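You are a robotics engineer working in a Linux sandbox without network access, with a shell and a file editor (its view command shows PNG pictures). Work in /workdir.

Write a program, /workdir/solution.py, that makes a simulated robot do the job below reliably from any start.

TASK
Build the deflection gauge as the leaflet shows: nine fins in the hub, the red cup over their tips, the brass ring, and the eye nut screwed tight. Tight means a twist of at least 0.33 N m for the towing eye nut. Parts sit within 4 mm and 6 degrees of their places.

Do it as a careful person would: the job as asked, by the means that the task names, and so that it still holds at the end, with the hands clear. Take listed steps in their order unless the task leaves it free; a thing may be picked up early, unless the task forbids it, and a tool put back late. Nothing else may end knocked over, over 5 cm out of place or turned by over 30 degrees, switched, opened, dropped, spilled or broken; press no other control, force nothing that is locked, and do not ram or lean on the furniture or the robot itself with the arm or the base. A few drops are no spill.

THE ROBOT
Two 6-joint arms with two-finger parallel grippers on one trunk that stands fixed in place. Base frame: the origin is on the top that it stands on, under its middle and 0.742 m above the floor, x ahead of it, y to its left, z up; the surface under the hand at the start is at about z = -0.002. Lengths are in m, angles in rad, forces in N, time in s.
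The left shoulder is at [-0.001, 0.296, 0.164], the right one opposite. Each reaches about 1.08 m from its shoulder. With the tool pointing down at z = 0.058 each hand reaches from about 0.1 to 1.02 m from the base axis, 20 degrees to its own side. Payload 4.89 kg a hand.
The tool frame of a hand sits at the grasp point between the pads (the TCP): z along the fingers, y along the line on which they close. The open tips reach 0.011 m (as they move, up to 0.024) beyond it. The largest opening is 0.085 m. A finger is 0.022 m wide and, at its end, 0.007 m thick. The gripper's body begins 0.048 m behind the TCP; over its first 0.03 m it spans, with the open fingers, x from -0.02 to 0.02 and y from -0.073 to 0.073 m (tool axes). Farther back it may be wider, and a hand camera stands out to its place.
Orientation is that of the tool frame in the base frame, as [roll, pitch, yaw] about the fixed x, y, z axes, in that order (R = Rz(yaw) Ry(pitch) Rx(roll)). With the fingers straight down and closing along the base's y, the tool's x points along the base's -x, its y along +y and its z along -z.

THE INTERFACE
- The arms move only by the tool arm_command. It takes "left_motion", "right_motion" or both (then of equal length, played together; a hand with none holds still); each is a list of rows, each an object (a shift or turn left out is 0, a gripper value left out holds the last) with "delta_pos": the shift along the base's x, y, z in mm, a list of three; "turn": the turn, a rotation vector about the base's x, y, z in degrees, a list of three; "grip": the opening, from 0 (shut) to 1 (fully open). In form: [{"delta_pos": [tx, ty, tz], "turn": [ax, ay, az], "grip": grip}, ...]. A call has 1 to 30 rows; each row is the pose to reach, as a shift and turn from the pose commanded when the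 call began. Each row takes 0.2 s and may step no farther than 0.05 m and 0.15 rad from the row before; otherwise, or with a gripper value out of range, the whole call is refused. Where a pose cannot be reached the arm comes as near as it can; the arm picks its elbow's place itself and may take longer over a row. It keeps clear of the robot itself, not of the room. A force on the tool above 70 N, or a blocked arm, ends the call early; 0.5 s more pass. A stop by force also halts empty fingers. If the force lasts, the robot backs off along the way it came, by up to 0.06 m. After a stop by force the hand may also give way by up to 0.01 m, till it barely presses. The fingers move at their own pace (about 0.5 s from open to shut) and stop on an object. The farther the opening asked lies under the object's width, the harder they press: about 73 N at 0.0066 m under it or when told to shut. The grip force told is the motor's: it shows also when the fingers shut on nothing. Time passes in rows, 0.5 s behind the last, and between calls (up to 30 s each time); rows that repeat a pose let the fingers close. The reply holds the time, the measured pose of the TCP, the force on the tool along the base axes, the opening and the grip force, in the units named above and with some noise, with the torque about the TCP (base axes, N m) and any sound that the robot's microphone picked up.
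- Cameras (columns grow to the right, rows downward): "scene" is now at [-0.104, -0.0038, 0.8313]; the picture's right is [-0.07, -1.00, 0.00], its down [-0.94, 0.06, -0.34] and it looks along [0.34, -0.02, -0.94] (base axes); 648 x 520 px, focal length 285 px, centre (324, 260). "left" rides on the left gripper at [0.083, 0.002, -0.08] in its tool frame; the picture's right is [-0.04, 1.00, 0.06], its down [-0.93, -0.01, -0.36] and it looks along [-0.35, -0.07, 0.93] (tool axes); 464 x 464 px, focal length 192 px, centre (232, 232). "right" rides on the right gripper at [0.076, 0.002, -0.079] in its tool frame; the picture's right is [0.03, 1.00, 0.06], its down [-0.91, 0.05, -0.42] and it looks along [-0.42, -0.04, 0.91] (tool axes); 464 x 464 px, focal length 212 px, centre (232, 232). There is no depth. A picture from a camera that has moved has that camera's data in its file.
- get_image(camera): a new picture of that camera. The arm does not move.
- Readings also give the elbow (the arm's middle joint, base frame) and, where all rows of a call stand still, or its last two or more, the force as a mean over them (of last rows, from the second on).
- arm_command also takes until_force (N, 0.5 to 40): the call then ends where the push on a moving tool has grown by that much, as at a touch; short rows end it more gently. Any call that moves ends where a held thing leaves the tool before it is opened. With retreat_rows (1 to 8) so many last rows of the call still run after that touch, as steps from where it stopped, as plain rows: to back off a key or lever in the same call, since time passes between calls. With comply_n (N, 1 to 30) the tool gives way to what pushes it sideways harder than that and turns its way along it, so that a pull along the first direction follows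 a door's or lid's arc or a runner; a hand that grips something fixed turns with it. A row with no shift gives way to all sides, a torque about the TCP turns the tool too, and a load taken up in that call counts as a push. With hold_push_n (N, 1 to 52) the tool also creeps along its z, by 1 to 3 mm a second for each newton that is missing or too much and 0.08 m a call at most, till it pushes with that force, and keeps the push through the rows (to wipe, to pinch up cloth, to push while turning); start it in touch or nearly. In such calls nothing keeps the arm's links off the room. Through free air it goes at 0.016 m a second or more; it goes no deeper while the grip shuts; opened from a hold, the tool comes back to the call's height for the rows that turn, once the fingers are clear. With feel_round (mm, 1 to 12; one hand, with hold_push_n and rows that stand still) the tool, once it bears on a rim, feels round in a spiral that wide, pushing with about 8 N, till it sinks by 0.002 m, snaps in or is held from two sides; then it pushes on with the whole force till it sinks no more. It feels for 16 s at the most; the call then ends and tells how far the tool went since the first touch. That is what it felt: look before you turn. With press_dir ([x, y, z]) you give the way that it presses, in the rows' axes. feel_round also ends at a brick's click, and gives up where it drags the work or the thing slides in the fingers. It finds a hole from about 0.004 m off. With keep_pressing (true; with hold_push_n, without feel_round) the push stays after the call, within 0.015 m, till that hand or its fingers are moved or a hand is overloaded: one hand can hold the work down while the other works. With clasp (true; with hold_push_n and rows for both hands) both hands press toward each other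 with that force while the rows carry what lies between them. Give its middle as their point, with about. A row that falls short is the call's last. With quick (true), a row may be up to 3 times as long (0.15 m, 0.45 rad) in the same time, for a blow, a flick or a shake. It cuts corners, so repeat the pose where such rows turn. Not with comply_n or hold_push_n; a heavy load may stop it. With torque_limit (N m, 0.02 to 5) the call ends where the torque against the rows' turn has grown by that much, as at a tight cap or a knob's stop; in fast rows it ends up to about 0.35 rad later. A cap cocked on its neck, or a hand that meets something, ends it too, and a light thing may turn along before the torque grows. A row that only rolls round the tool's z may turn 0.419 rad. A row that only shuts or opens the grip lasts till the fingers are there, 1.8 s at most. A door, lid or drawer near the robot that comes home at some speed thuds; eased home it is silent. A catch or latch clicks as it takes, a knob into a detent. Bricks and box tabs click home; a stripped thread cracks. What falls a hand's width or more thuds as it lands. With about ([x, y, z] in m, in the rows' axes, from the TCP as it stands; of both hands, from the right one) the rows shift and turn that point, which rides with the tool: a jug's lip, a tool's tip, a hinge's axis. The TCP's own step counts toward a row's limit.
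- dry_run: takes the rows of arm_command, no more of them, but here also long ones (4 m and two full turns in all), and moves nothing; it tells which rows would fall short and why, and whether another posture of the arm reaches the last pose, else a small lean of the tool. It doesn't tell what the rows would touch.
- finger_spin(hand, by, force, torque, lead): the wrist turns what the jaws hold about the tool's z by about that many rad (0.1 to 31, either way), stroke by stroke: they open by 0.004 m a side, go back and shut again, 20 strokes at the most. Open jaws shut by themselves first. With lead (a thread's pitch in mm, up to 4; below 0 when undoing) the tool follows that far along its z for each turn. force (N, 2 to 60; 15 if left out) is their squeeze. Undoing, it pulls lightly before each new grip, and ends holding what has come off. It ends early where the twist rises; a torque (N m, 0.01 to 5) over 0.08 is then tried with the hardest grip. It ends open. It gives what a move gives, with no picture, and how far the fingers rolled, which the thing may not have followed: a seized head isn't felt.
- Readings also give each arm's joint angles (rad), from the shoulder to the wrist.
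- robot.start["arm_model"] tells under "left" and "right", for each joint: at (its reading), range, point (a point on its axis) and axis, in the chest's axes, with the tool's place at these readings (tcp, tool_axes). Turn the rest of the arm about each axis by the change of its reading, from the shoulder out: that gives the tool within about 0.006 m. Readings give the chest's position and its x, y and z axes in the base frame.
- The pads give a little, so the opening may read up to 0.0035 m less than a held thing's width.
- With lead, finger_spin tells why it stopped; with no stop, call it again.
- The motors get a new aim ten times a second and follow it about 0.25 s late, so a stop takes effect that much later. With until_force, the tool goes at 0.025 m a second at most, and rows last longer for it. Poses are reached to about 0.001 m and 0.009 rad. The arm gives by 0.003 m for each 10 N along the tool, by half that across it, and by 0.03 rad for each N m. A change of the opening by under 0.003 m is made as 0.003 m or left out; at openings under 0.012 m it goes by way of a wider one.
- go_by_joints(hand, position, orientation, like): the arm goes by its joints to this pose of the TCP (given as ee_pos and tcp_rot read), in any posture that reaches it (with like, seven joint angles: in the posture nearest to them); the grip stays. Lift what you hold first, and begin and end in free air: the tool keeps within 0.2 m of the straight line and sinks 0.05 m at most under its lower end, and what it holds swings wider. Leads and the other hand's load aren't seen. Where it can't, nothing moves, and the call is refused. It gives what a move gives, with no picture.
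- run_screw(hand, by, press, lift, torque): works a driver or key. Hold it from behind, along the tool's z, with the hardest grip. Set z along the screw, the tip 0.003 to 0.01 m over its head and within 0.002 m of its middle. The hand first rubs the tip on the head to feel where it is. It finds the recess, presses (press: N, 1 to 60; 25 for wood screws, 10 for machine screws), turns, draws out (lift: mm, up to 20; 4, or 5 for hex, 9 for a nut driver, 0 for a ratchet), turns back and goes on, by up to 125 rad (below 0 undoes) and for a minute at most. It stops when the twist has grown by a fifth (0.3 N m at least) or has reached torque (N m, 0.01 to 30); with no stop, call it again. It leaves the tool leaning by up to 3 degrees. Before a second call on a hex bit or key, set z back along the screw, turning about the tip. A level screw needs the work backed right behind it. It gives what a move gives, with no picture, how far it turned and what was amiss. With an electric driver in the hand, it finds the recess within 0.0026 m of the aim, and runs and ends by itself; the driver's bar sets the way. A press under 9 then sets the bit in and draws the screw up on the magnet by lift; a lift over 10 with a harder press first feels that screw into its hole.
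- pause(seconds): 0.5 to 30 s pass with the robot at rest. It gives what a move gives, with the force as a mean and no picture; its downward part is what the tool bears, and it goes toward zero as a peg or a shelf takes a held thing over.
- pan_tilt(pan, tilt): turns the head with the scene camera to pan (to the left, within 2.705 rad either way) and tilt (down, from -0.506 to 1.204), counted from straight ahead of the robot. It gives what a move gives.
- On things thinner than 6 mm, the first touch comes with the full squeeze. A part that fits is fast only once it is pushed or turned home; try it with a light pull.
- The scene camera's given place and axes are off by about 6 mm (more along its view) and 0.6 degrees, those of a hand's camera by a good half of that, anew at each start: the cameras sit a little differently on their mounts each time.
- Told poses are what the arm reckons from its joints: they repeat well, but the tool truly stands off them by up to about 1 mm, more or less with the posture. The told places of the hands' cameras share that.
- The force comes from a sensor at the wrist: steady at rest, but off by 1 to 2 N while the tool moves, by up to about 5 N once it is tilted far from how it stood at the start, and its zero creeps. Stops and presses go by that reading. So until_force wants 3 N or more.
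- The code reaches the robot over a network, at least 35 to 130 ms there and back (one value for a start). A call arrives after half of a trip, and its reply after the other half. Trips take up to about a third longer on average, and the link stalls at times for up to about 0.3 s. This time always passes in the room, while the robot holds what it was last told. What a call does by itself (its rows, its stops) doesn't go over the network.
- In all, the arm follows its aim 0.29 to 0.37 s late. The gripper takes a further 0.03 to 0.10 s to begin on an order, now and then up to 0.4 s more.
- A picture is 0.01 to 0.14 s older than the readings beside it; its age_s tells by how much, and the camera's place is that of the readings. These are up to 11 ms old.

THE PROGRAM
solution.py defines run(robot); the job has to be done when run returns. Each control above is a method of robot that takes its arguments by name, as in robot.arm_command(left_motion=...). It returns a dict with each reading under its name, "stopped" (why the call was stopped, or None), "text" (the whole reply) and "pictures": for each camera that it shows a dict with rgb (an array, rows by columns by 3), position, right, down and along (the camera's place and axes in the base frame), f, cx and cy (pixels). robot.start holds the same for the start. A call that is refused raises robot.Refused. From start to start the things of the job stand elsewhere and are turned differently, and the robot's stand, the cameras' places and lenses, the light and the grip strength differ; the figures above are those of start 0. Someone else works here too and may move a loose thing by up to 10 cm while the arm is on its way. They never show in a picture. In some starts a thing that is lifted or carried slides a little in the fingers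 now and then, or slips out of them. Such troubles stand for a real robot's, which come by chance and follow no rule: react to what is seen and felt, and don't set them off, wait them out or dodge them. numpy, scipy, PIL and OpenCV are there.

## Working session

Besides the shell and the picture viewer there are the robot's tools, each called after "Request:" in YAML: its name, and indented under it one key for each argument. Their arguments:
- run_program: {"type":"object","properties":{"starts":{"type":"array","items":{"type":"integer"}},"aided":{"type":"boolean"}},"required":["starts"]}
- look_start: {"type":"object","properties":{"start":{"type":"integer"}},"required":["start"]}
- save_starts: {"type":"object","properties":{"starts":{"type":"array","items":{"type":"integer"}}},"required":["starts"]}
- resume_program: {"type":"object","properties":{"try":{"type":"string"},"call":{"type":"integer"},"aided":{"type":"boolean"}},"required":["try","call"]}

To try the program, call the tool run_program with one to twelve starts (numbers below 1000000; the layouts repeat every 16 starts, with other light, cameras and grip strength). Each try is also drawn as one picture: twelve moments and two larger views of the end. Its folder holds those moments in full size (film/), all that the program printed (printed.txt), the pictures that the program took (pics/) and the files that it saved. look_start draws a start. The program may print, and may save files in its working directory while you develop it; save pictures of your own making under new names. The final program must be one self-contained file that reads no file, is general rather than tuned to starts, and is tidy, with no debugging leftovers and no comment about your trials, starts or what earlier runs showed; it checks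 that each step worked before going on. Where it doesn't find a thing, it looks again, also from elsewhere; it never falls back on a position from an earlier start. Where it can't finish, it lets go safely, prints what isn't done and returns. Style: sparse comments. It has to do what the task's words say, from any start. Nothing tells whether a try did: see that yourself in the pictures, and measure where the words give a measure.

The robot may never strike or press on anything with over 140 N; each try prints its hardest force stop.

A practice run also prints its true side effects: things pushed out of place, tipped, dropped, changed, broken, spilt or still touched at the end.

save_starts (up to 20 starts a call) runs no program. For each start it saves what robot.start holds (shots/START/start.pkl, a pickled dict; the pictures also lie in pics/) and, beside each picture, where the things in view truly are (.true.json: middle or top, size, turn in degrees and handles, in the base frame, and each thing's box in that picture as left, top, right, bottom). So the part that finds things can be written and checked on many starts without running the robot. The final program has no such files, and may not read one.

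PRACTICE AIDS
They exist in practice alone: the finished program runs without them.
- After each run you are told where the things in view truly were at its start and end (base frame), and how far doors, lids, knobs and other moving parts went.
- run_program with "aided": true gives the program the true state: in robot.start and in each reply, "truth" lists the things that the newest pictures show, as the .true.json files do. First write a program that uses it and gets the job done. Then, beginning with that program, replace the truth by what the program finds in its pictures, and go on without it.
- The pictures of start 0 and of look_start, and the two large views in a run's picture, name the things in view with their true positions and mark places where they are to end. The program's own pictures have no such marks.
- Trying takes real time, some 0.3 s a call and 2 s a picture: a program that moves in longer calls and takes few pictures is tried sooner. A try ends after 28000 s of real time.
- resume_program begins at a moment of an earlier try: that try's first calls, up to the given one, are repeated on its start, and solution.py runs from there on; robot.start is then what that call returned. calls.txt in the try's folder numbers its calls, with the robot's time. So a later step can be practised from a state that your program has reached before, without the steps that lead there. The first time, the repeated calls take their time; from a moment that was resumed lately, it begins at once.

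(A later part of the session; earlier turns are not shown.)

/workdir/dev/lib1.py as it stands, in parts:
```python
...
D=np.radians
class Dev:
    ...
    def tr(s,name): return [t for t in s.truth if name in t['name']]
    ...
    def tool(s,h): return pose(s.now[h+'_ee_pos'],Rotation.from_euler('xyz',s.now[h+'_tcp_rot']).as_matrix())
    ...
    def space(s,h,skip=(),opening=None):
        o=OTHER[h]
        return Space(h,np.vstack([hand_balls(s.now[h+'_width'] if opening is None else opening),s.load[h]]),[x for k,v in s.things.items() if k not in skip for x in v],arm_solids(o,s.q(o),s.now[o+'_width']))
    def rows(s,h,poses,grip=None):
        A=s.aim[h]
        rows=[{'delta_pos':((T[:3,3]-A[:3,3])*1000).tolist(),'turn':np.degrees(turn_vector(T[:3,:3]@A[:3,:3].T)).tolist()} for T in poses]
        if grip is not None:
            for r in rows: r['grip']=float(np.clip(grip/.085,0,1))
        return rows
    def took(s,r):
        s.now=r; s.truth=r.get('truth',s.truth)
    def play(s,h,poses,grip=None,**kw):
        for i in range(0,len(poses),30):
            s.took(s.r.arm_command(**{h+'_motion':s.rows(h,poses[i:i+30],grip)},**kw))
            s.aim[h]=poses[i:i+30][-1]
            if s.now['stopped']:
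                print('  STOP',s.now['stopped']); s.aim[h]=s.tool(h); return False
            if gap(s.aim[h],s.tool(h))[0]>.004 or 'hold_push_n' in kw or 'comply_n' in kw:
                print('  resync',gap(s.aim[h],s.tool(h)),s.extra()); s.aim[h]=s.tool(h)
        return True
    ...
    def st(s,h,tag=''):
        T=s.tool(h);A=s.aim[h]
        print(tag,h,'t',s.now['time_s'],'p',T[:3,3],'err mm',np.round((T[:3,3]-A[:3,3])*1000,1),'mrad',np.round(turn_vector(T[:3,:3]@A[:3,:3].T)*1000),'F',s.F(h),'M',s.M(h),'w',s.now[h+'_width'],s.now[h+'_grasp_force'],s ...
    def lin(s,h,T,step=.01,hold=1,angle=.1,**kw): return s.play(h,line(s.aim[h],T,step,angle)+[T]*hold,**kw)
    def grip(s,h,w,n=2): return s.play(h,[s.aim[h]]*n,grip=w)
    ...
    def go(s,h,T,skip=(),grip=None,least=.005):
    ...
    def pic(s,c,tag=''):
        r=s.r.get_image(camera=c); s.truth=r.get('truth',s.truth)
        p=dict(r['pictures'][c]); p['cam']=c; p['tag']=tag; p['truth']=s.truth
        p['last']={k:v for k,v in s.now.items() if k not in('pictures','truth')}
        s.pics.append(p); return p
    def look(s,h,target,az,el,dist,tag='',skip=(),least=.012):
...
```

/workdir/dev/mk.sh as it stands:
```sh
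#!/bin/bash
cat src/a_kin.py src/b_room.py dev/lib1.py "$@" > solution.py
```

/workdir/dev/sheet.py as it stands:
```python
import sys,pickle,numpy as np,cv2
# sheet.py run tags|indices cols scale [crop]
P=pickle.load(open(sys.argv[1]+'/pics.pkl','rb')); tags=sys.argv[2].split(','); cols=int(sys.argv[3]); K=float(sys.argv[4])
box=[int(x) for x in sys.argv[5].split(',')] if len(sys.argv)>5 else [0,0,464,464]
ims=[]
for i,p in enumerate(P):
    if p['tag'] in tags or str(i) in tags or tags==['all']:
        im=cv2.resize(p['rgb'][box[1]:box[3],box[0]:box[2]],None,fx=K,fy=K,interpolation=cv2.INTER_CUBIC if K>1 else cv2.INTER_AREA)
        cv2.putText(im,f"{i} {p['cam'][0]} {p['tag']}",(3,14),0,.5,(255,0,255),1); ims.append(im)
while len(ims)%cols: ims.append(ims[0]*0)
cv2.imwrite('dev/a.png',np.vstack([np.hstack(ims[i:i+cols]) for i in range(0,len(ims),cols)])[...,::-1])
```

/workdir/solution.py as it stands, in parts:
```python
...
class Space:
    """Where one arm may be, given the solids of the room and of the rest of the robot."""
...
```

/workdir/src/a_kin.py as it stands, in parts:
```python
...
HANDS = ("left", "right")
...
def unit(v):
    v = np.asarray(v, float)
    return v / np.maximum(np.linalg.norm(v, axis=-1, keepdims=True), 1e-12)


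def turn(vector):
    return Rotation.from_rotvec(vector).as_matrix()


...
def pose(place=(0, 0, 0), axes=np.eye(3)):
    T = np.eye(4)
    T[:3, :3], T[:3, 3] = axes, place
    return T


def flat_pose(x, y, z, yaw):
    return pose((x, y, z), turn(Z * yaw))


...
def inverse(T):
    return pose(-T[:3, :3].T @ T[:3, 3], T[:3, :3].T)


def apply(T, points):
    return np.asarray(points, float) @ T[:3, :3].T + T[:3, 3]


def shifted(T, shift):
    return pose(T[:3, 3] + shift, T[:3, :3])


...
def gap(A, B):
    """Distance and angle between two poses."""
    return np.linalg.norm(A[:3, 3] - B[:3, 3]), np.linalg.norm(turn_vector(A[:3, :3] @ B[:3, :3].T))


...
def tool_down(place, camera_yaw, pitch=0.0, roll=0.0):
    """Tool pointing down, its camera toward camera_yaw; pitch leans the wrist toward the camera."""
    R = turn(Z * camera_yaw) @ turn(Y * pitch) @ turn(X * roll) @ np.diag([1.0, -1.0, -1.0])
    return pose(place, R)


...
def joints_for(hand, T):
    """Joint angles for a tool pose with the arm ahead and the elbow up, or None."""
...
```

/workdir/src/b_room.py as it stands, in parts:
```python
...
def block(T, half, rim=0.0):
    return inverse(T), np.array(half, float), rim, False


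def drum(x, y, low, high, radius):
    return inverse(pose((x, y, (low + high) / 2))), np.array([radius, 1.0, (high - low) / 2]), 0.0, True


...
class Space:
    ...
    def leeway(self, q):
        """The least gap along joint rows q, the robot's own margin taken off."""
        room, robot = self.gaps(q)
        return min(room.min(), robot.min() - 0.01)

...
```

View /workdir/dev/a.png

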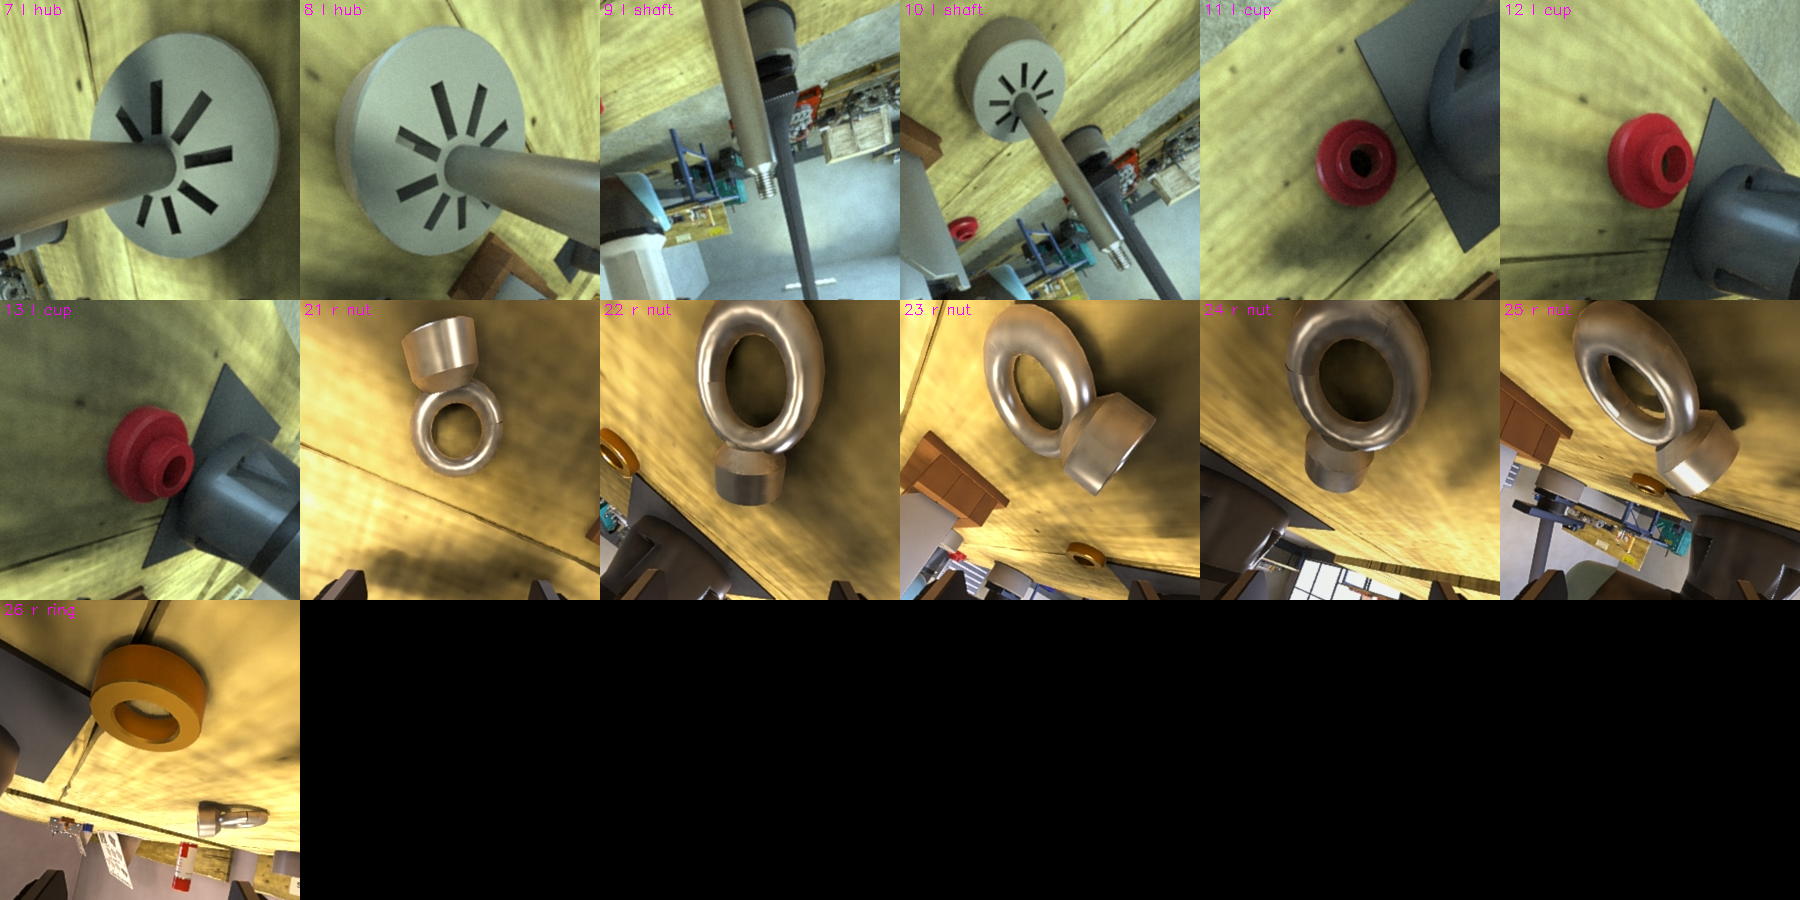

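```bash
cd /workdir
cat > dev/cal.py <<'E'
import pickle,sys,time
exec(open('src/a_kin.py').read())
np.set_printoptions(precision=3,suppress=True,linewidth=200)
class V:
    def __init__(s,p):
        s.p=p;s.hand=p['cam'];s.rgb=p['rgb'];s.f=p['f'];s.c=np.array([p['cx'],p['cy']])-.5
        u,_,vt=np.linalg.svd(np.column_stack([p['right'],p['down'],p['along']]))
        s.told=pose(p['position'],u@vt); s.T=s.told; s.k=0; s.f0=s.f; s.c0=s.c
    def project(s,P):
        c=(np.asarray(P,float)-s.T[:3,3])@s.T[:3,:3]; n=c[...,:2]/np.maximum(c[...,2:],1e-3)
        return s.c+s.f*n*(1+s.k*np.minimum((n**2).sum(-1,keepdims=True),4))
    def ray(s,px):
        n=(np.asarray(px,float)-s.c)/s.f; m=n
        for _ in range(3 if s.k else 0): m=n/(1+s.k*(m**2).sum(-1,keepdims=True))
        return np.concatenate([m,np.ones_like(m[...,:1])],-1)@s.T[:3,:3].T
    def onz(s,px,z):
        d=s.ray(px); return s.T[:3,3]+d*((z-s.T[2,3])/d[...,2:])
def matches(views,z,cell=.0015,half=13,reach=8):
    xs,ys=np.arange(-.15,.7,cell),np.arange(-.6,.6,cell)
    G=np.stack([*np.meshgrid(xs,ys,indexing='ij'),np.full((len(xs),len(ys)),z)],-1)
    maps=[]
    for v in views:
        px=v.project(G).astype(np.float32)
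        g=np.log(cv2.cvtColor(v.rgb,cv2.COLOR_RGB2GRAY).astype(np.float32)+10)
        o=cv2.remap(g,px[...,0],px[...,1],cv2.INTER_CUBIC)
        ok=(px.min(-1)>2)&(px[...,0]<461)&(px[...,1]<262)&(unit(v.T[:3,3]-G)[...,2]>.55)
        o=cv2.GaussianBlur(o,(0,0),.8)-cv2.GaussianBlur(o,(0,0),4)
        ok=cv2.erode(ok.astype(np.uint8),np.ones((2*half+9,)*2,np.uint8),borderValue=0)
        maps.append((o,ok))
    out=[];m=half+reach
    for a,b in itertools.combinations(range(len(views)),2):
        A,B=[],[]
        for i in range(m,len(xs)-m,20):
            for j in range(m,len(ys)-m,20):
                if not(maps[a][1][i,j] and maps[b][1][i,j]): continue
                r=cv2.matchTemplate(maps[b][0][i-m:i+m+1,j-m:j+m+1],maps[a][0][i-half:i+half+1,j-half:j+half+1],cv2.TM_CCOEFF_NORMED)
                k,l=np.unravel_index(r.argmax(),r.shape)
                if r[k,l]<.75 or min(k,l)==0 or max(k,l)==2*reach: continue
                n=r[k-1:k+2,l-1:l+2].astype(float)
                xy=(n[2,2]+n[0,0]-n[0,2]-n[2,0])/4
                H=-np.array([[n[2,1]-2*n[1,1]+n[0,1],xy],[xy,n[1,2]-2*n[1,1]+n[1,0]]])
                if np.linalg.eigvalsh(H)[0]<.03: continue
                d=np.linalg.solve(H,[(n[2,1]-n[0,1])/2,(n[1,2]-n[1,0])/2])+(k-reach,l-reach)
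                A.append(G[i,j]);B.append(G[i,j]+np.append(d*cell,0))
        if A: out.append((a,b,views[a].project(np.array(A)),views[b].project(np.array(B))))
    return out
def setx(views,x):
    for v in views:
        v.T=v.told@pose(x[:3],turn(x[3:6])); v.f=v.f0*(1+x[7]); v.k=x[8]; v.c=v.c0+x[9:11]*100
def calib(views,free,z=-.005,x=None):
    x=np.zeros(11);x[6]=z
    for it in range(3):
        setx(views,x);M=matches(views,x[6],reach=8 if it==0 else 3)
        def res(y):
            x[free]=y;setx(views,x)
            return np.concatenate([(views[a].onz(A,x[6])-views[b].onz(B,x[6]))[:,:2].ravel() for a,b,A,B in M])*1000
        for sc in(2,.3):
            r=optimize.least_squares(res,x[free].copy(),loss='cauchy',f_scale=sc,x_scale=.01)
            e=res(r.x)
    print('n',len(e)//2,'med',round(np.median(np.abs(e)),3),'inl',round(np.mean(np.abs(e)<.6),2),'x',x*1000)
    return x
if __name__=='__main__':
    P=pickle.load(open(sys.argv[1]+'/pics.pkl','rb'))
    for h in HANDS:
        vs=[V(p) for p in P if p['cam']==h and p['tag']=='survey']
        for free in(range(7),range(8),range(9),range(11)):
            t=time.time();calib(vs,list(free))
        print(time.time()-t)
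E
python3 dev/cal.py runs/005_start0
```

```text
n 1970 med 0.209 inl 0.89 x [-1.309 -1.15   1.187  2.204 -1.687  4.012 -1.942  0.     0.     0.     0.   ]
n 1972 med 0.2 inl 0.88 x [-1.32  -1.093  1.947  2.31  -1.716  4.119 -1.855 -2.043  0.     0.     0.   ]
n 1972 med 0.2 inl 0.88 x [-1.329 -1.116  2.008  2.257 -1.694  4.113 -1.853 -2.156 -0.127  0.     0.   ]
n 1973 med 0.2 inl 0.88 x [-1.281 -1.167  2.074  2.445 -1.631  4.114 -1.823 -2.331 -0.097  0.369 -0.658]
4.747815370559692
n 1342 med 0.203 inl 0.89 x [ 4.597  0.313  5.611 -2.183 -6.674 -1.173 -2.798  0.     0.     0.     0.   ]
n 1335 med 0.197 inl 0.9 x [ 4.54   0.34   6.326 -2.163 -6.545 -1.138 -2.763 -2.028  0.     0.     0.   ]
n 1343 med 0.196 inl 0.89 x [ 4.534  0.446  5.978 -1.895 -6.516 -1.166 -2.779 -1.308  0.701  0.     0.   ]
n 1340 med 0.195 inl 0.89 x [ 4.553  0.503  5.816 -2.245 -6.519 -1.173 -2.796 -0.923  0.615  0.074  1.137]
3.913266181945801
```

```bash
cd /workdir; cat > dev/geo.py <<'E'
import sys
exec(open('dev/cal.py').read().split("if __name__")[0])
XC={'left':np.array([-1.309,-1.15,1.187,2.204,-1.687,4.012,-1.942,0,0,0,0])/1000,'right':np.array([4.597,0.313,5.611,-2.183,-6.674,-1.173,-2.798,0,0,0,0])/1000}
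def load(run):
    vs=[V(p) for p in pickle.load(open(run+'/pics.pkl','rb'))]
    for v in vs:
        if v.hand in XC: setx([v],XC[v.hand])
    return vs
def ortho(v,o,ex,ey,xr,yr,K=6,grid=10):
    xs=np.arange(xr[0],xr[1],1/K);ys=np.arange(yr[1],yr[0],-1/K)
    G=np.array(o)+xs[None,:,None]*np.array(ex)/1000+ys[:,None,None]*np.array(ey)/1000
    px=v.project(G).astype(np.float32);im=cv2.remap(v.rgb,px[...,0],px[...,1],cv2.INTER_CUBIC)
    for x in range(-(-xr[0]//grid)*grid,xr[1],grid):
        for y in range(-(-yr[0]//grid)*grid,yr[1],grid):
            cv2.drawMarker(im,(int((x-xr[0])*K),int((yr[1]-y)*K)),(0,255,255) if x and y else (255,0,255),cv2.MARKER_CROSS,5)
    return im
def side(v,o,xr,yr,K=6):
    d=unit((v.T[:3,3]-o)*[1,1,0]); return ortho(v,o,np.cross(Z,d),Z,xr,yr,K)
def show(ims):
    h=max(i.shape[0] for i in ims)
    cv2.imwrite('dev/a.png',np.hstack([np.pad(i,((0,h-i.shape[0]),(0,0),(0,0))) for i in ims])[...,::-1])
E
python3 - <<'E'
exec(open('dev/geo.py').read())
vs=load('runs/005_start0');h=np.array([.189,.033,-.002])
show([ortho(vs[7],h+[0,0,.031],X,Y,(-50,50),(-50,50),5),ortho(vs[8],h+[0,0,.031],X,Y,(-50,50),(-50,50),5),side(vs[9],h,(-20,20),(170,220),10),side(vs[13],np.array([.03,.274,-.002]),(-35,35),(-25,50),7)])
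E
```

```text
(no output)
```

View /workdir/dev/a.png

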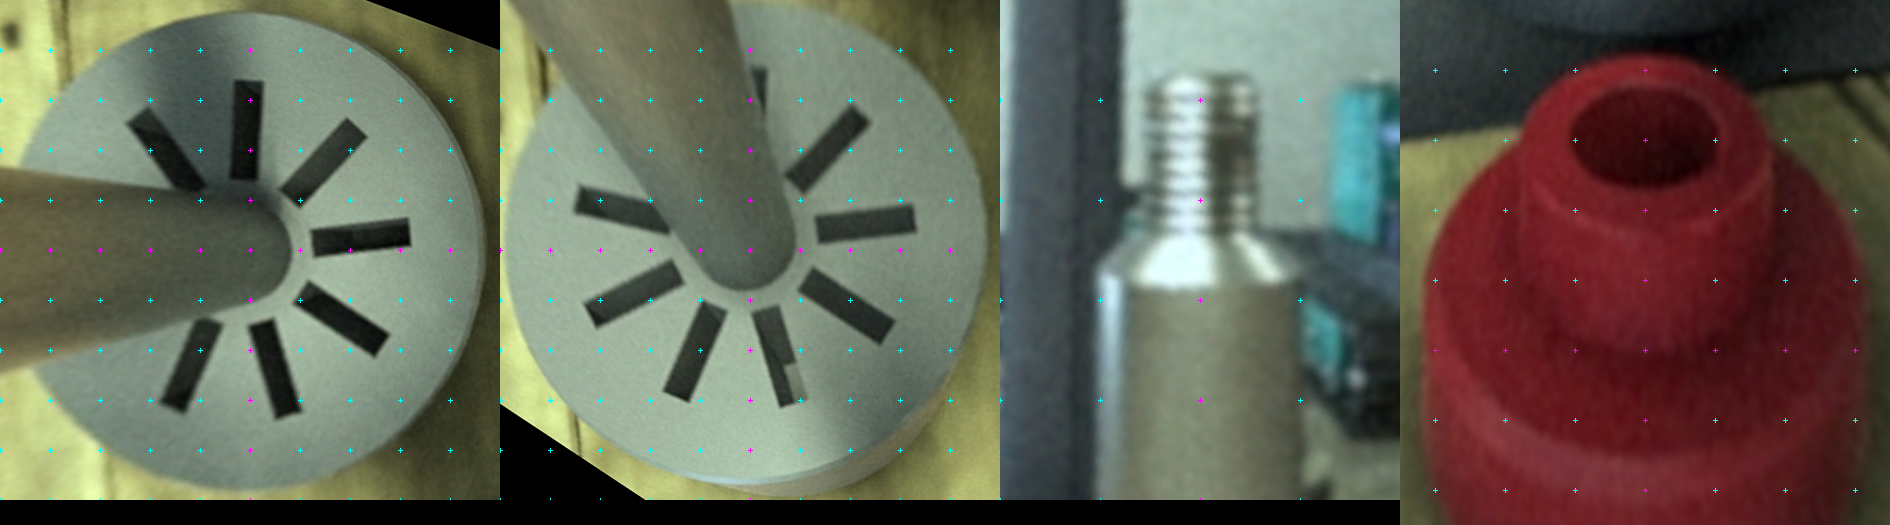

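```bash
cd /workdir; python3 - <<'E'
s=open('dev/lib1.py').read()
s=s.replace('''        if grip is not None:
            for r in rows''','''        last=np.zeros(3)
        for r in rows:
            v=np.array(r['turn']); last=min((v+k*360*unit(v) for k in(-1,0,1)),key=lambda w:np.linalg.norm(w-last)); r['turn']=last.tolist()
        if grip is not None:
            for r in rows''')
s=s.replace('''        for i in range(0,len(poses),30):
            s.took(s.r.arm_command(**{h+'_motion':s.rows(h,poses[i:i+30],grip)},**kw))
            s.aim[h]=poses[i:i+30][-1]''','''        poses=list(poses)
        while poses:
            n=next((k for k,T in enumerate(poses[:30]) if gap(T,s.aim[h])[1]>2.9),30)
            part,poses=poses[:n],poses[n:]
            s.took(s.r.arm_command(**{h+'_motion':s.rows(h,part,grip)},**kw))
            s.aim[h]=part[-1]''')
open('dev/lib1.py','w').write(s)
E
cat > dev/e2.py <<'E'
def main(b):
    h='left'; hub=np.array([.1882,.0333,-.002])
    t=b.tr('gauge fin')[5]
    F=flat_pose(*t['centre'],D(t['yaw']))@pose((-.03,0,-.08))
    G=tool_down((.03,0,.135),0)
    assert b.go(h,shifted(F@G,Z*.08),grip=.02)
    b.pic(h,'above')
    b.lin(h,F@G); b.st(h,'at'); b.pic(h,'open')
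    b.grip(h,0,3); b.st(h,'shut'); b.pic(h,'shut')
    b.lin(h,shifted(F@G,Z*.06)); b.took(b.r.pause(seconds=1)); b.st(h,'lift'); b.pic(h,'lift')
    print(b.tr('gauge fin')[5])
    del b.things['fin',5]
    S=flat_pose(*hub,D(7))@pose((.0145,0,.03))
    b.lin(h,shifted(S@G,Z*.04+X*.04)); b.st(h,'carry')
    c=apply(shifted(S,Z*.04+X*.04),(.025,0,.08))
    b.things['held']=[block(pose(c),(.035,.005,.08))]
    for az,el,d in((-83,15,.15),(-83,30,.14),(-100,25,.14),(-110,35,.14),(-83,40,.17)): b.look('right',c,az,el,d,'fin')
    for az,el,d in((-100,40,.1),(-110,50,.1)): b.look('right',c-[.02,0,.07],az,el,d,'fin')
    for az,el,d in((180,60,.1),(140,70,.1)): b.look('right',(.27,-.121,.03),az,el,d,'rack')
    for az,el,d in((-83,45,.14),(-83,50,.2),(-83,55,.25)):
        if b.look('right',hub+[.02,0,.04],az,el,d,'fin'): break
    b.lin(h,shifted(S@G,Z*.005),hold=3); b.st(h,'over'); b.pic(h,'over'); b.pic('right','over')
    b.lin(h,shifted(S@G,-Z*.03),step=.002,until_force=4); b.st(h,'down'); b.pic('right','down')
    b.took(b.r.pause(seconds=.5)); b.st(h,'rest')
    if b.tool(h)[2,3]>(S@G)[2,3]-.004:
        b.play(h,[b.aim[h]]*2,hold_push_n=8,feel_round=3); b.st(h,'felt'); b.pic('right','felt')
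    b.grip(h,.016); b.st(h,'open'); b.lin(h,shifted(b.aim[h],Z*.07)); b.pic(h,'done'); b.pic('right','done')
    print(b.tr('gauge fin')[5],b.tr('hub'))
E
dev/mk.sh dev/e2.py
```

```text
(no output)
```

Request:
run_program:
  starts: [0]
  aided: true

```text
start 0: the program ran to its end; ended at 57 s after 36 calls; force stops 0; side effects: none; picture: runs/006_start0/film.png
truly, at the start (base frame, m): gauge hub and shaft middle [0.189, 0.033, 0.104], turned -23.0 degrees; gauge fin middle [0.247, 0.32, 0.086], turned 0.0 degrees; gauge fin middle [0.247, 0.277, 0.086], turned 0.0 degrees; gauge fin middle [0.247, 0.233, 0.086], turned 0.0 degrees; gauge fin middle [0.247, 0.19, 0.086], turned 3.0 degrees; gauge fin middle [0.247, 0.146, 0.086], turned 0.0 degrees; gauge fin middle [0.289, -0.121, 0.086], turned 5.0 degrees; gauge fin middle [0.293, -0.164, 0.086], turned 5.0 degrees; gauge fin middle [0.297, -0.208, 0.086], turned 5.0 degrees; gauge fin middle [0.301, -0.251, 0.086], turned 5.0 degrees; red fin cup middle [0.03, 0.274, 0.014], turned 112.0 degrees; towing eye nut middle [0.306, -0.37, 0.008], turned 132.0 degrees; leaflet middle [0.476, -0.035, 0.127], turned -85.0 degrees; duct tape middle [0.637, -0.437, 0.021], turned 59.0 degrees; lid middle [0.669, -0.814, 0.146], turned -69.0 degrees; penetrating oil can middle [0.669, -0.814, 0.076], turned -69.0 degrees
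truly, at the end (base frame, m): gauge hub and shaft middle [0.189, 0.033, 0.104], turned -23.0 degrees; gauge fin middle [0.247, 0.32, 0.086], turned 0.0 degrees; gauge fin middle [0.247, 0.277, 0.086], turned 0.0 degrees; gauge fin middle [0.247, 0.233, 0.086], turned 0.0 degrees; gauge fin middle [0.247, 0.19, 0.086], turned 3.0 degrees; gauge fin middle [0.247, 0.146, 0.086], turned 0.0 degrees; gauge fin middle [0.233, 0.038, 0.086], turned 7.0 degrees; gauge fin middle [0.293, -0.164, 0.086], turned 5.0 degrees; red fin cup middle [0.03, 0.274, 0.014], turned 112.0 degrees; brass thrust ring middle [0.173, -0.309, 0.003], turned 39.0 degrees; wooden fin holder middle [0.279, -0.187, 0.015], turned -85.0 degrees; wooden fin holder middle [0.232, 0.233, 0.015], turned -90.0 degrees; leaflet middle [0.476, -0.035, 0.127], turned -85.0 degrees
at left t 10.8 p [ 0.2891 -0.1212  0.1411] err mm [ 0.1 -0.2  0.1] mrad [3. 2. 4.] F [-0.1  0.2  0.7] M [-0.04 -0.02  0.02] w 0.02 0.1 
shut left t 12.3 p [ 0.2891 -0.1212  0.1412] err mm [ 0.1 -0.2  0.2] mrad [ 3.  2. -5.] F [-0.1 -0.1  0.3] M [-0.04 -0.01  0.02] w 0.0053 70.9 
lift left t 16.0 p [ 0.2889 -0.121   0.2012] err mm [-0.1  0.   0.2] mrad [ 3.  2. -5.] F [-0.3 -0.5 -1.3] M [ 0.06 -0.04  0.  ] w 0.0053 70.2 
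{'name': 'gauge fin', 'centre': [0.289, -0.121, 0.147], 'size': [0.06, 0.005, 0.16], 'yaw': 5.0, 'tilt': 0, 'foot_top_z': [0.066, 0.227]}
carry left t 20.3 p [0.2719 0.0386 0.2029] err mm [-0.5 -0.1 -0.1] mrad [ 2.  0. -2.] F [ 0.1 -0.6 -1.1] M [ 0.08  0.   -0.01] w 0.0053 70.6 
cannot look right fin -83 15 0.15 0
cannot look right fin -100 25 0.14 0
cannot look right fin -110 35 0.14 0
cannot look right fin -100 40 0.1 0
  no path
cannot look right fin -110 50 0.1 1
  no path
  no path
cannot look right rack 180 60 0.1 2
cannot look right rack 140 70 0.1 0
cannot look right fin -83 45 0.14 0
over left t 48.3 p [0.2326 0.0391 0.168 ] err mm [0.2 0.4 0. ] mrad [2. 0. 2.] F [-0.1 -0.1 -0.9] M [ 0.01 -0.02  0.01] w 0.0053 69.9 
  STOP stopped in row 16 (left hand): the force on the tool changed by as much as was asked; the commanded pose now lies on the row's line, as far along as the tool got
down left t 52.3 p [0.233  0.0381 0.1411] err mm [0. 0. 0.] mrad [0. 0. 0.] F [-1.1 -0.1  0.5] M [ 0.   -0.1  -0.01] w 0.0053 70.1 ["stopped in row 16 (left hand): the force on the tool changed by as much as was asked; the commanded pose now lies on the row's line, as far along as the tool got"]
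rest left t 53.5 p [0.2329 0.0382 0.1411] err mm [-0.1  0.1  0. ] mrad [0. 0. 0.] F [-0.9  0.2  0.2] M [-0.07 -0.09  0.01] w 0.0053 70.2 
open left t 54.7 p [0.2329 0.0382 0.1411] err mm [-0.1  0.1  0. ] mrad [0. 0. 0.] F [-0.6  0.4  0.3] M [-0.08 -0.08  0.01] w 0.0161 0.0 
{'name': 'gauge fin', 'centre': [0.233, 0.038, 0.086], 'size': [0.06, 0.005, 0.16], 'yaw': 7.0, 'tilt': 0, 'foot_top_z': [0.006, 0.166]} [{'name': 'gauge hub and shaft', 'centre': [0.189, 0.033, 0.104], 'size': [0.096, 0.096, 0.213], 'yaw': -23.0, 'tilt': 0, 'foot_top_z': [-0.002, 0.211]}]
```

```bash
cd /workdir; python3 dev/sheet.py runs/006_start0 all 5 0.75; cp dev/a.png dev/b.png; python3 - <<'E'
exec(open('dev/geo.py').read())
vs=load('runs/006_start0');ims=[]
for v in [v for v in vs if v.p['tag']=='fin'][:3]:
    l=v.p['last'];T=pose(l['left_ee_pos'],Rotation.from_euler('xyz',l['left_tcp_rot']).as_matrix())@inverse(tool_down((.03,0,.135),0))
    ims.append(ortho(v,apply(T,(0,-.0025,0)),T[:3,0],T[:3,2],(-10,70),(-10,170),5))
show(ims)
E
```

```text
(no output)
```

View /workdir/dev/b.png

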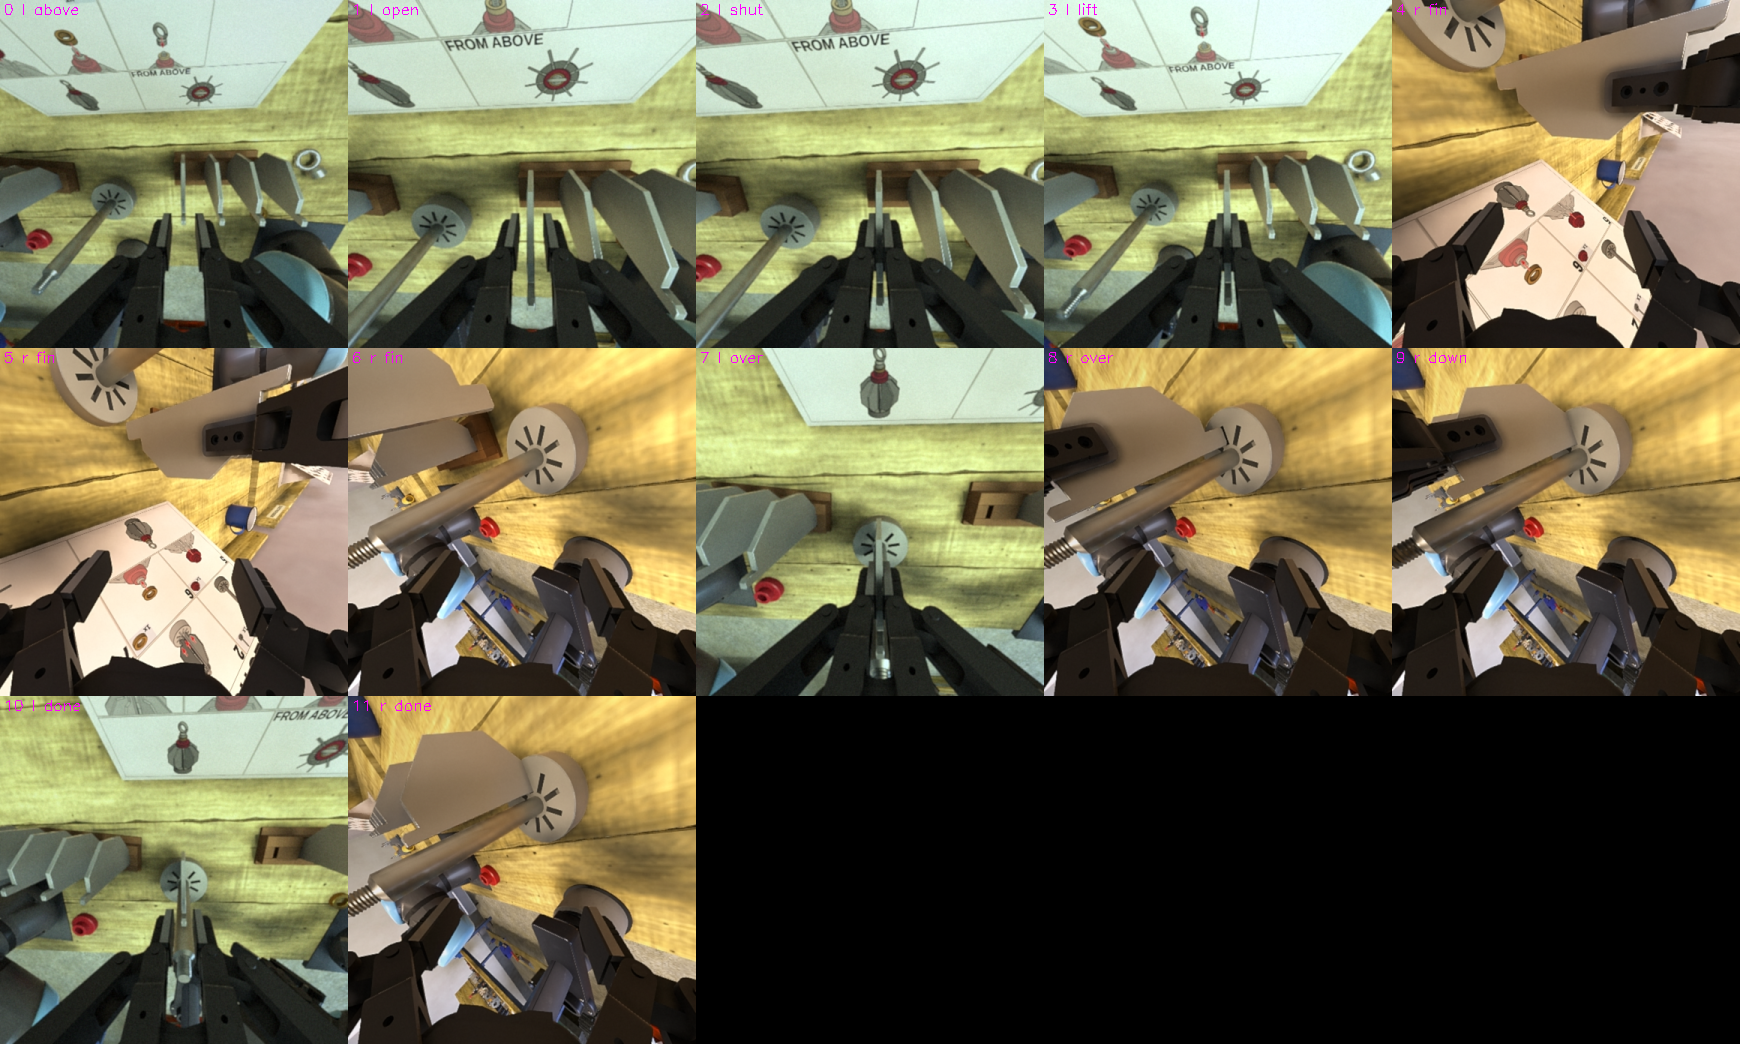

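View /workdir/dev/a.png

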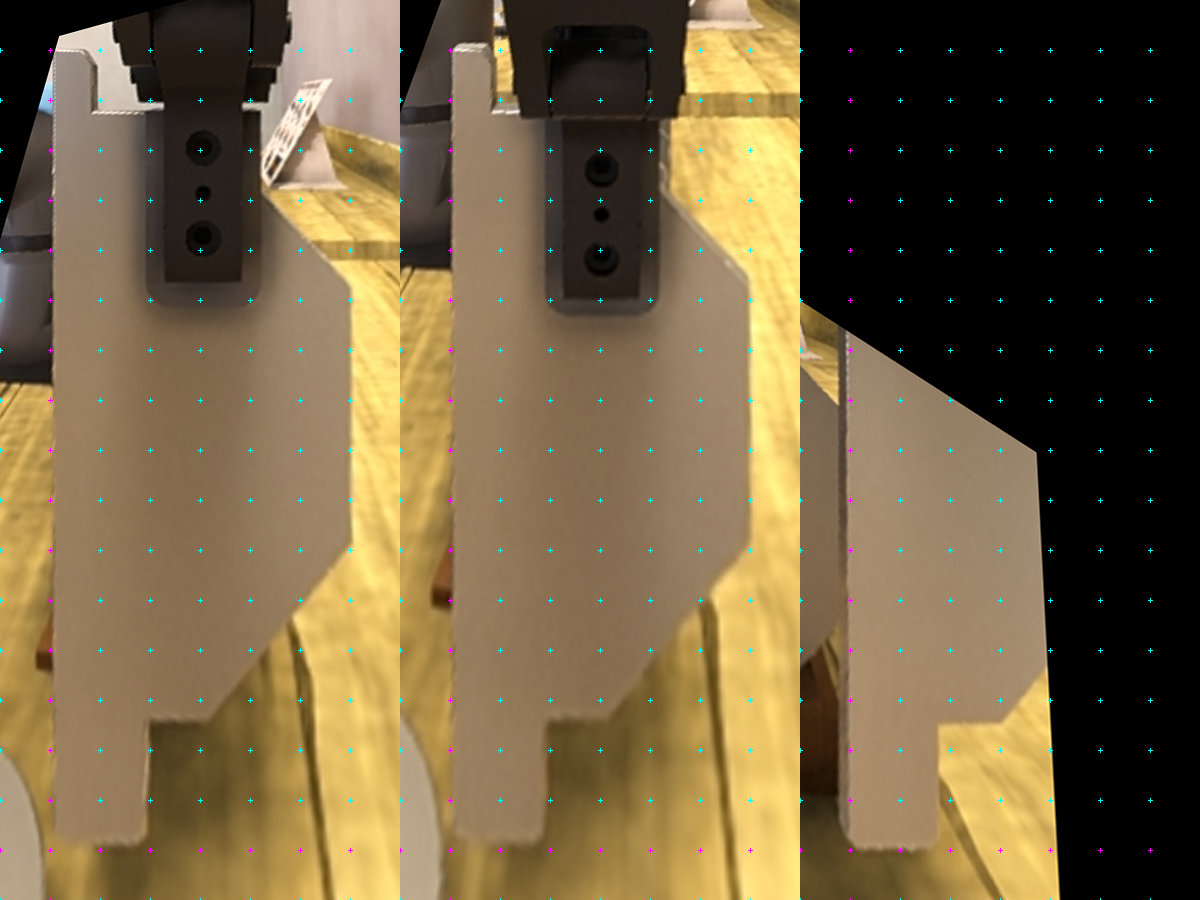

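```bash
cd /workdir
cat > dev/e3.py <<'E'
def main(b):
    h='left'; hub=np.array([.1882,.0333,-.002])
    G=tool_down(hub+[0,0,.178],D(0))
    assert b.go(h,shifted(G,Z*.08),grip=.05)
    b.lin(h,G); b.took(b.r.pause(seconds=1));b.st(h,'at')
    b.grip(h,0,3); b.st(h,'shut'); b.pic(h,'shut')
    b.lin(h,shifted(G,Z*.01),step=.002,until_force=25); b.took(b.r.pause(seconds=1)); b.st(h,'lift'); print(b.tr('hub'))
    G2=tool_down(hub+[.08,-.02,.178],D(-50))
    if b.F(h)[2]>-20:
        b.lin(h,shifted(G2,Z*.01)); b.lin(h,shifted(G2,-Z*.003),step=.001,until_force=6); b.st(h,'set')
    b.grip(h,.05); b.lin(h,shifted(b.aim[h],Z*.08)); b.pic(h,'done'); print(b.tr('hub'))
    b.things['hub']=[drum(.268,.013,0,.035,.05),drum(.268,.013,0,.215,.012)]
    # nut
    h='right'; t=b.tr('nut')[0] if b.tr('nut') else {'centre':[.306,-.37,.008]}
    vs=[]
    for az,el,d in((0,89,.16),(-60,60,.13),(30,60,.13)): b.look(h,t['centre'],az,el,d,'nut')
    # cup
    h='left'; c=np.array([.03,.274,.02]); sp=b.space(h,('cup',),.06); C=[]
    for yaw in range(0,360,15):
        for pitch in(-45,-35,-25,25,35,45):
            T=tool_down(c,D(yaw),D(pitch))@pose((0,0,-.018)); q=joints_for(h,T)
            if q is not None: C.append((sp.leeway(q),yaw,pitch,T))
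    C.sort(key=lambda c:-c[0]); print([c[:3] for c in C[:8]])
    b.grip(h,.06)
    for l,_,_,T in C[:8]:
        if b.go(h,T@pose((0,0,-.07))): break
    b.lin(h,T); b.st(h,'at'); b.pic(h,'cup'); b.grip(h,0,3); b.st(h,'shut'); b.pic(h,'cup')
    b.lin(h,T@pose((0,0,-.07))); del b.things['cup']; b.load[h]=np.array([[0,0,.025,.033]])
    b.go(h,tool_down((.27,.0,.40),np.pi/2,D(55))); b.st(h,'up')
    c=b.tr('cup'); b.pic(h,'cup'); c=b.tr('cup')[0]; print(c)
    for az,el,d in((-90,0,.13),(-70,-10,.13),(-110,-20,.13)): b.look('right',c['centre'],az,el,d,'under')
    b.go('right',tool_down((.45,-.4,.35),np.pi))
    b.go(h,T@pose((0,0,-.07))); b.lin(h,T,until_force=5); b.grip(h,.06); b.lin(h,T@pose((0,0,-.07)))
E
dev/mk.sh dev/e3.py
```

```text
(no output)
```

Request:
run_program:
  starts: [0]
  aided: true

```text
start 0: the program ran to its end; ended at 100 s after 54 calls; force stops 0; side effects: none; picture: runs/007_start0/film.png
truly, at the start (base frame, m): gauge hub and shaft middle [0.189, 0.033, 0.104], turned -23.0 degrees; gauge fin middle [0.247, 0.32, 0.086], turned 0.0 degrees; gauge fin middle [0.247, 0.277, 0.086], turned 0.0 degrees; gauge fin middle [0.247, 0.233, 0.086], turned 0.0 degrees; gauge fin middle [0.247, 0.19, 0.086], turned 3.0 degrees; gauge fin middle [0.247, 0.146, 0.086], turned 0.0 degrees; gauge fin middle [0.289, -0.121, 0.086], turned 5.0 degrees; gauge fin middle [0.293, -0.164, 0.086], turned 5.0 degrees; gauge fin middle [0.297, -0.208, 0.086], turned 5.0 degrees; gauge fin middle [0.301, -0.251, 0.086], turned 5.0 degrees; red fin cup middle [0.03, 0.274, 0.014], turned 112.0 degrees; towing eye nut middle [0.306, -0.37, 0.008], turned 132.0 degrees; leaflet middle [0.476, -0.035, 0.127], turned -85.0 degrees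; duct tape middle [0.637, -0.437, 0.021], turned 59.0 degrees; lid middle [0.669, -0.814, 0.146], turned -69.0 degrees; penetrating oil can middle [0.669, -0.814, 0.076], turned -69.0 degrees
truly, at the end (base frame, m): gauge hub and shaft middle [0.255, 0.016, 0.104], turned -68.0 degrees; gauge fin middle [0.247, 0.32, 0.086], turned 0.0 degrees; gauge fin middle [0.247, 0.277, 0.086], turned 0.0 degrees; gauge fin middle [0.247, 0.233, 0.086], turned 0.0 degrees; gauge fin middle [0.247, 0.19, 0.086], turned 3.0 degrees; gauge fin middle [0.247, 0.146, 0.086], turned 0.0 degrees; gauge fin middle [0.289, -0.121, 0.086], turned 5.0 degrees; gauge fin middle [0.293, -0.164, 0.086], turned 5.0 degrees; gauge fin middle [0.297, -0.208, 0.086], turned 5.0 degrees; gauge fin middle [0.301, -0.251, 0.086], turned 5.0 degrees; red fin cup middle [0.03, 0.274, 0.014], turned 111.0 degrees; brass thrust ring middle [0.173, -0.309, 0.003], turned 39.0 degrees; towing eye nut middle [0.306, -0.37, 0.008], turned 132.0 degrees; wooden fin holder middle [0.232, 0.233, 0.015], turned -90.0 degrees; duct tape middle [0.637, -0.437, 0.021], turned 59.0 degrees; wooden fin holder middle [0.279, -0.187, 0.015], turned -85.0 degrees
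0.0333 0.1764] err mm [0.2 0.  0.4] mrad [-2. -2.  2.] F [-0.5  1.   0.1] M [-0.24 -0.05  0.01] w 0.0207 71.6 
  resync (np.float64(0.005503635162326811), np.float64(0.0032450226221644018)) []
lift left t 16.8 p [0.188  0.0333 0.1806] err mm [0.  0.  0.1] mrad [0. 0. 0.] F [ -0.2  -0.2 -18.3] M [ 0.03 -0.03 -0.01] w 0.0207 72.0 
[{'name': 'gauge hub and shaft', 'centre': [0.189, 0.033, 0.109], 'size': [0.096, 0.096, 0.213], 'yaw': -23.0, 'tilt': 0, 'foot_top_z': [0.002, 0.215]}]
  resync (np.float64(0.013813399291991789), np.float64(0.13972863325704238)) ['left hand out of reach, approached as far as the arm can: row 8 (row 8: joint 6 at its end (1 is at the shoulder); short by 0.004 m and 0.035 rad)']
  resync (np.float64(0.020131815616083917), np.float64(0.1311324896821694)) ['left hand out of reach, approached as far as the arm can: row 5 (row 5: joint 6 at its end (1 is at the shoulder); short by 0.004 m and 0.017 rad)']
set left t 20.7 p [0.255  0.0132 0.1882] err mm [0. 0. 0.] mrad [0. 0. 0.] F [ -0.5  -0.2 -17.7] M [-0.04 -0.06  0.  ] w 0.0207 71.8 ['left hand out of reach, approached as far as the arm can: row 5 (row 5: joint 6 at its end (1 is at the shoulder); short by 0.004 m and 0.017 rad)']
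[{'name': 'gauge hub and shaft', 'centre': [0.255, 0.016, 0.104], 'size': [0.096, 0.096, 0.213], 'yaw': -68.0, 'tilt': 0, 'foot_top_z': [-0.002, 0.211]}]
[(np.float64(0.016743174642324447), 45, -25), (np.float64(0.016743174642324447), 60, -25), (np.float64(0.016743174642324447), 225, 25), (np.float64(0.016743174642324447), 240, 25), (np.float64(0.016743174642324447), 255, 25), (np.float64(0.016743174642324447), 270, 25), (np.float64(0.016743174642324447), 285, 25), (np.float64(0.016743174642324447), 300, 25)]
at left t 49.1 p [0.025  0.2687 0.037 ] err mm [0.4 0.1 0.7] mrad [ 2.  3. -2.] F [-1.1 -0.8  0.4] M [ 0.06 -0.07 -0.03] w 0.06 0.1 
shut left t 50.7 p [0.0244 0.2676 0.0399] err mm [-0.2 -1.   3.6] mrad [-3.  1. -4.] F [-0.3 -2.2  9.9] M [-0.1   0.12  0.06] w 0.0352 72.8 
up left t 58.4 p [0.2707 0.0002 0.3998] err mm [ 0.7  0.2 -0.2] mrad [ 2.  2. -7.] F [ 1.6 -1.1 -1.4] M [ 0.08  0.16 -0.15] w 0.0352 72.3 
{'name': 'red fin cup', 'centre': [0.271, -0.024, 0.387], 'size': [0.061, 0.061, 0.031], 'yaw': 175.0, 'tilt': 80, 'foot_top_z': [0.345, 0.43]}
cannot look right under -90 0 0.13 0
  STOP stopped in row 9 (left hand): the force on the tool changed by as much as was asked; the commanded pose now lies on the row's line, as far along as the tool got
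```

```bash
cd /workdir; python3 dev/sheet.py runs/007_start0 cup,under 5 0.85; cp dev/a.png dev/b.png; python3 - <<'E'
exec(open('dev/geo.py').read())
vs=load('runs/005_start0');ims=[]
c=np.array([.306,-.37,.0075])
for i in(21,):
    ims.append(ortho(vs[i],c,X,Y,(-40,40),(-40,40),7))
vs=load('runs/007_start0')
for v in vs:
    if v.p['tag']=='nut': ims.append(ortho(v,c,X,Y,(-40,40),(-40,40),7)); print(v.T[:3,3])
show(ims[:3])
E
```

```text
[ 0.316 -0.366  0.161]
[ 0.337 -0.416  0.118]
[ 0.366 -0.345  0.112]
```

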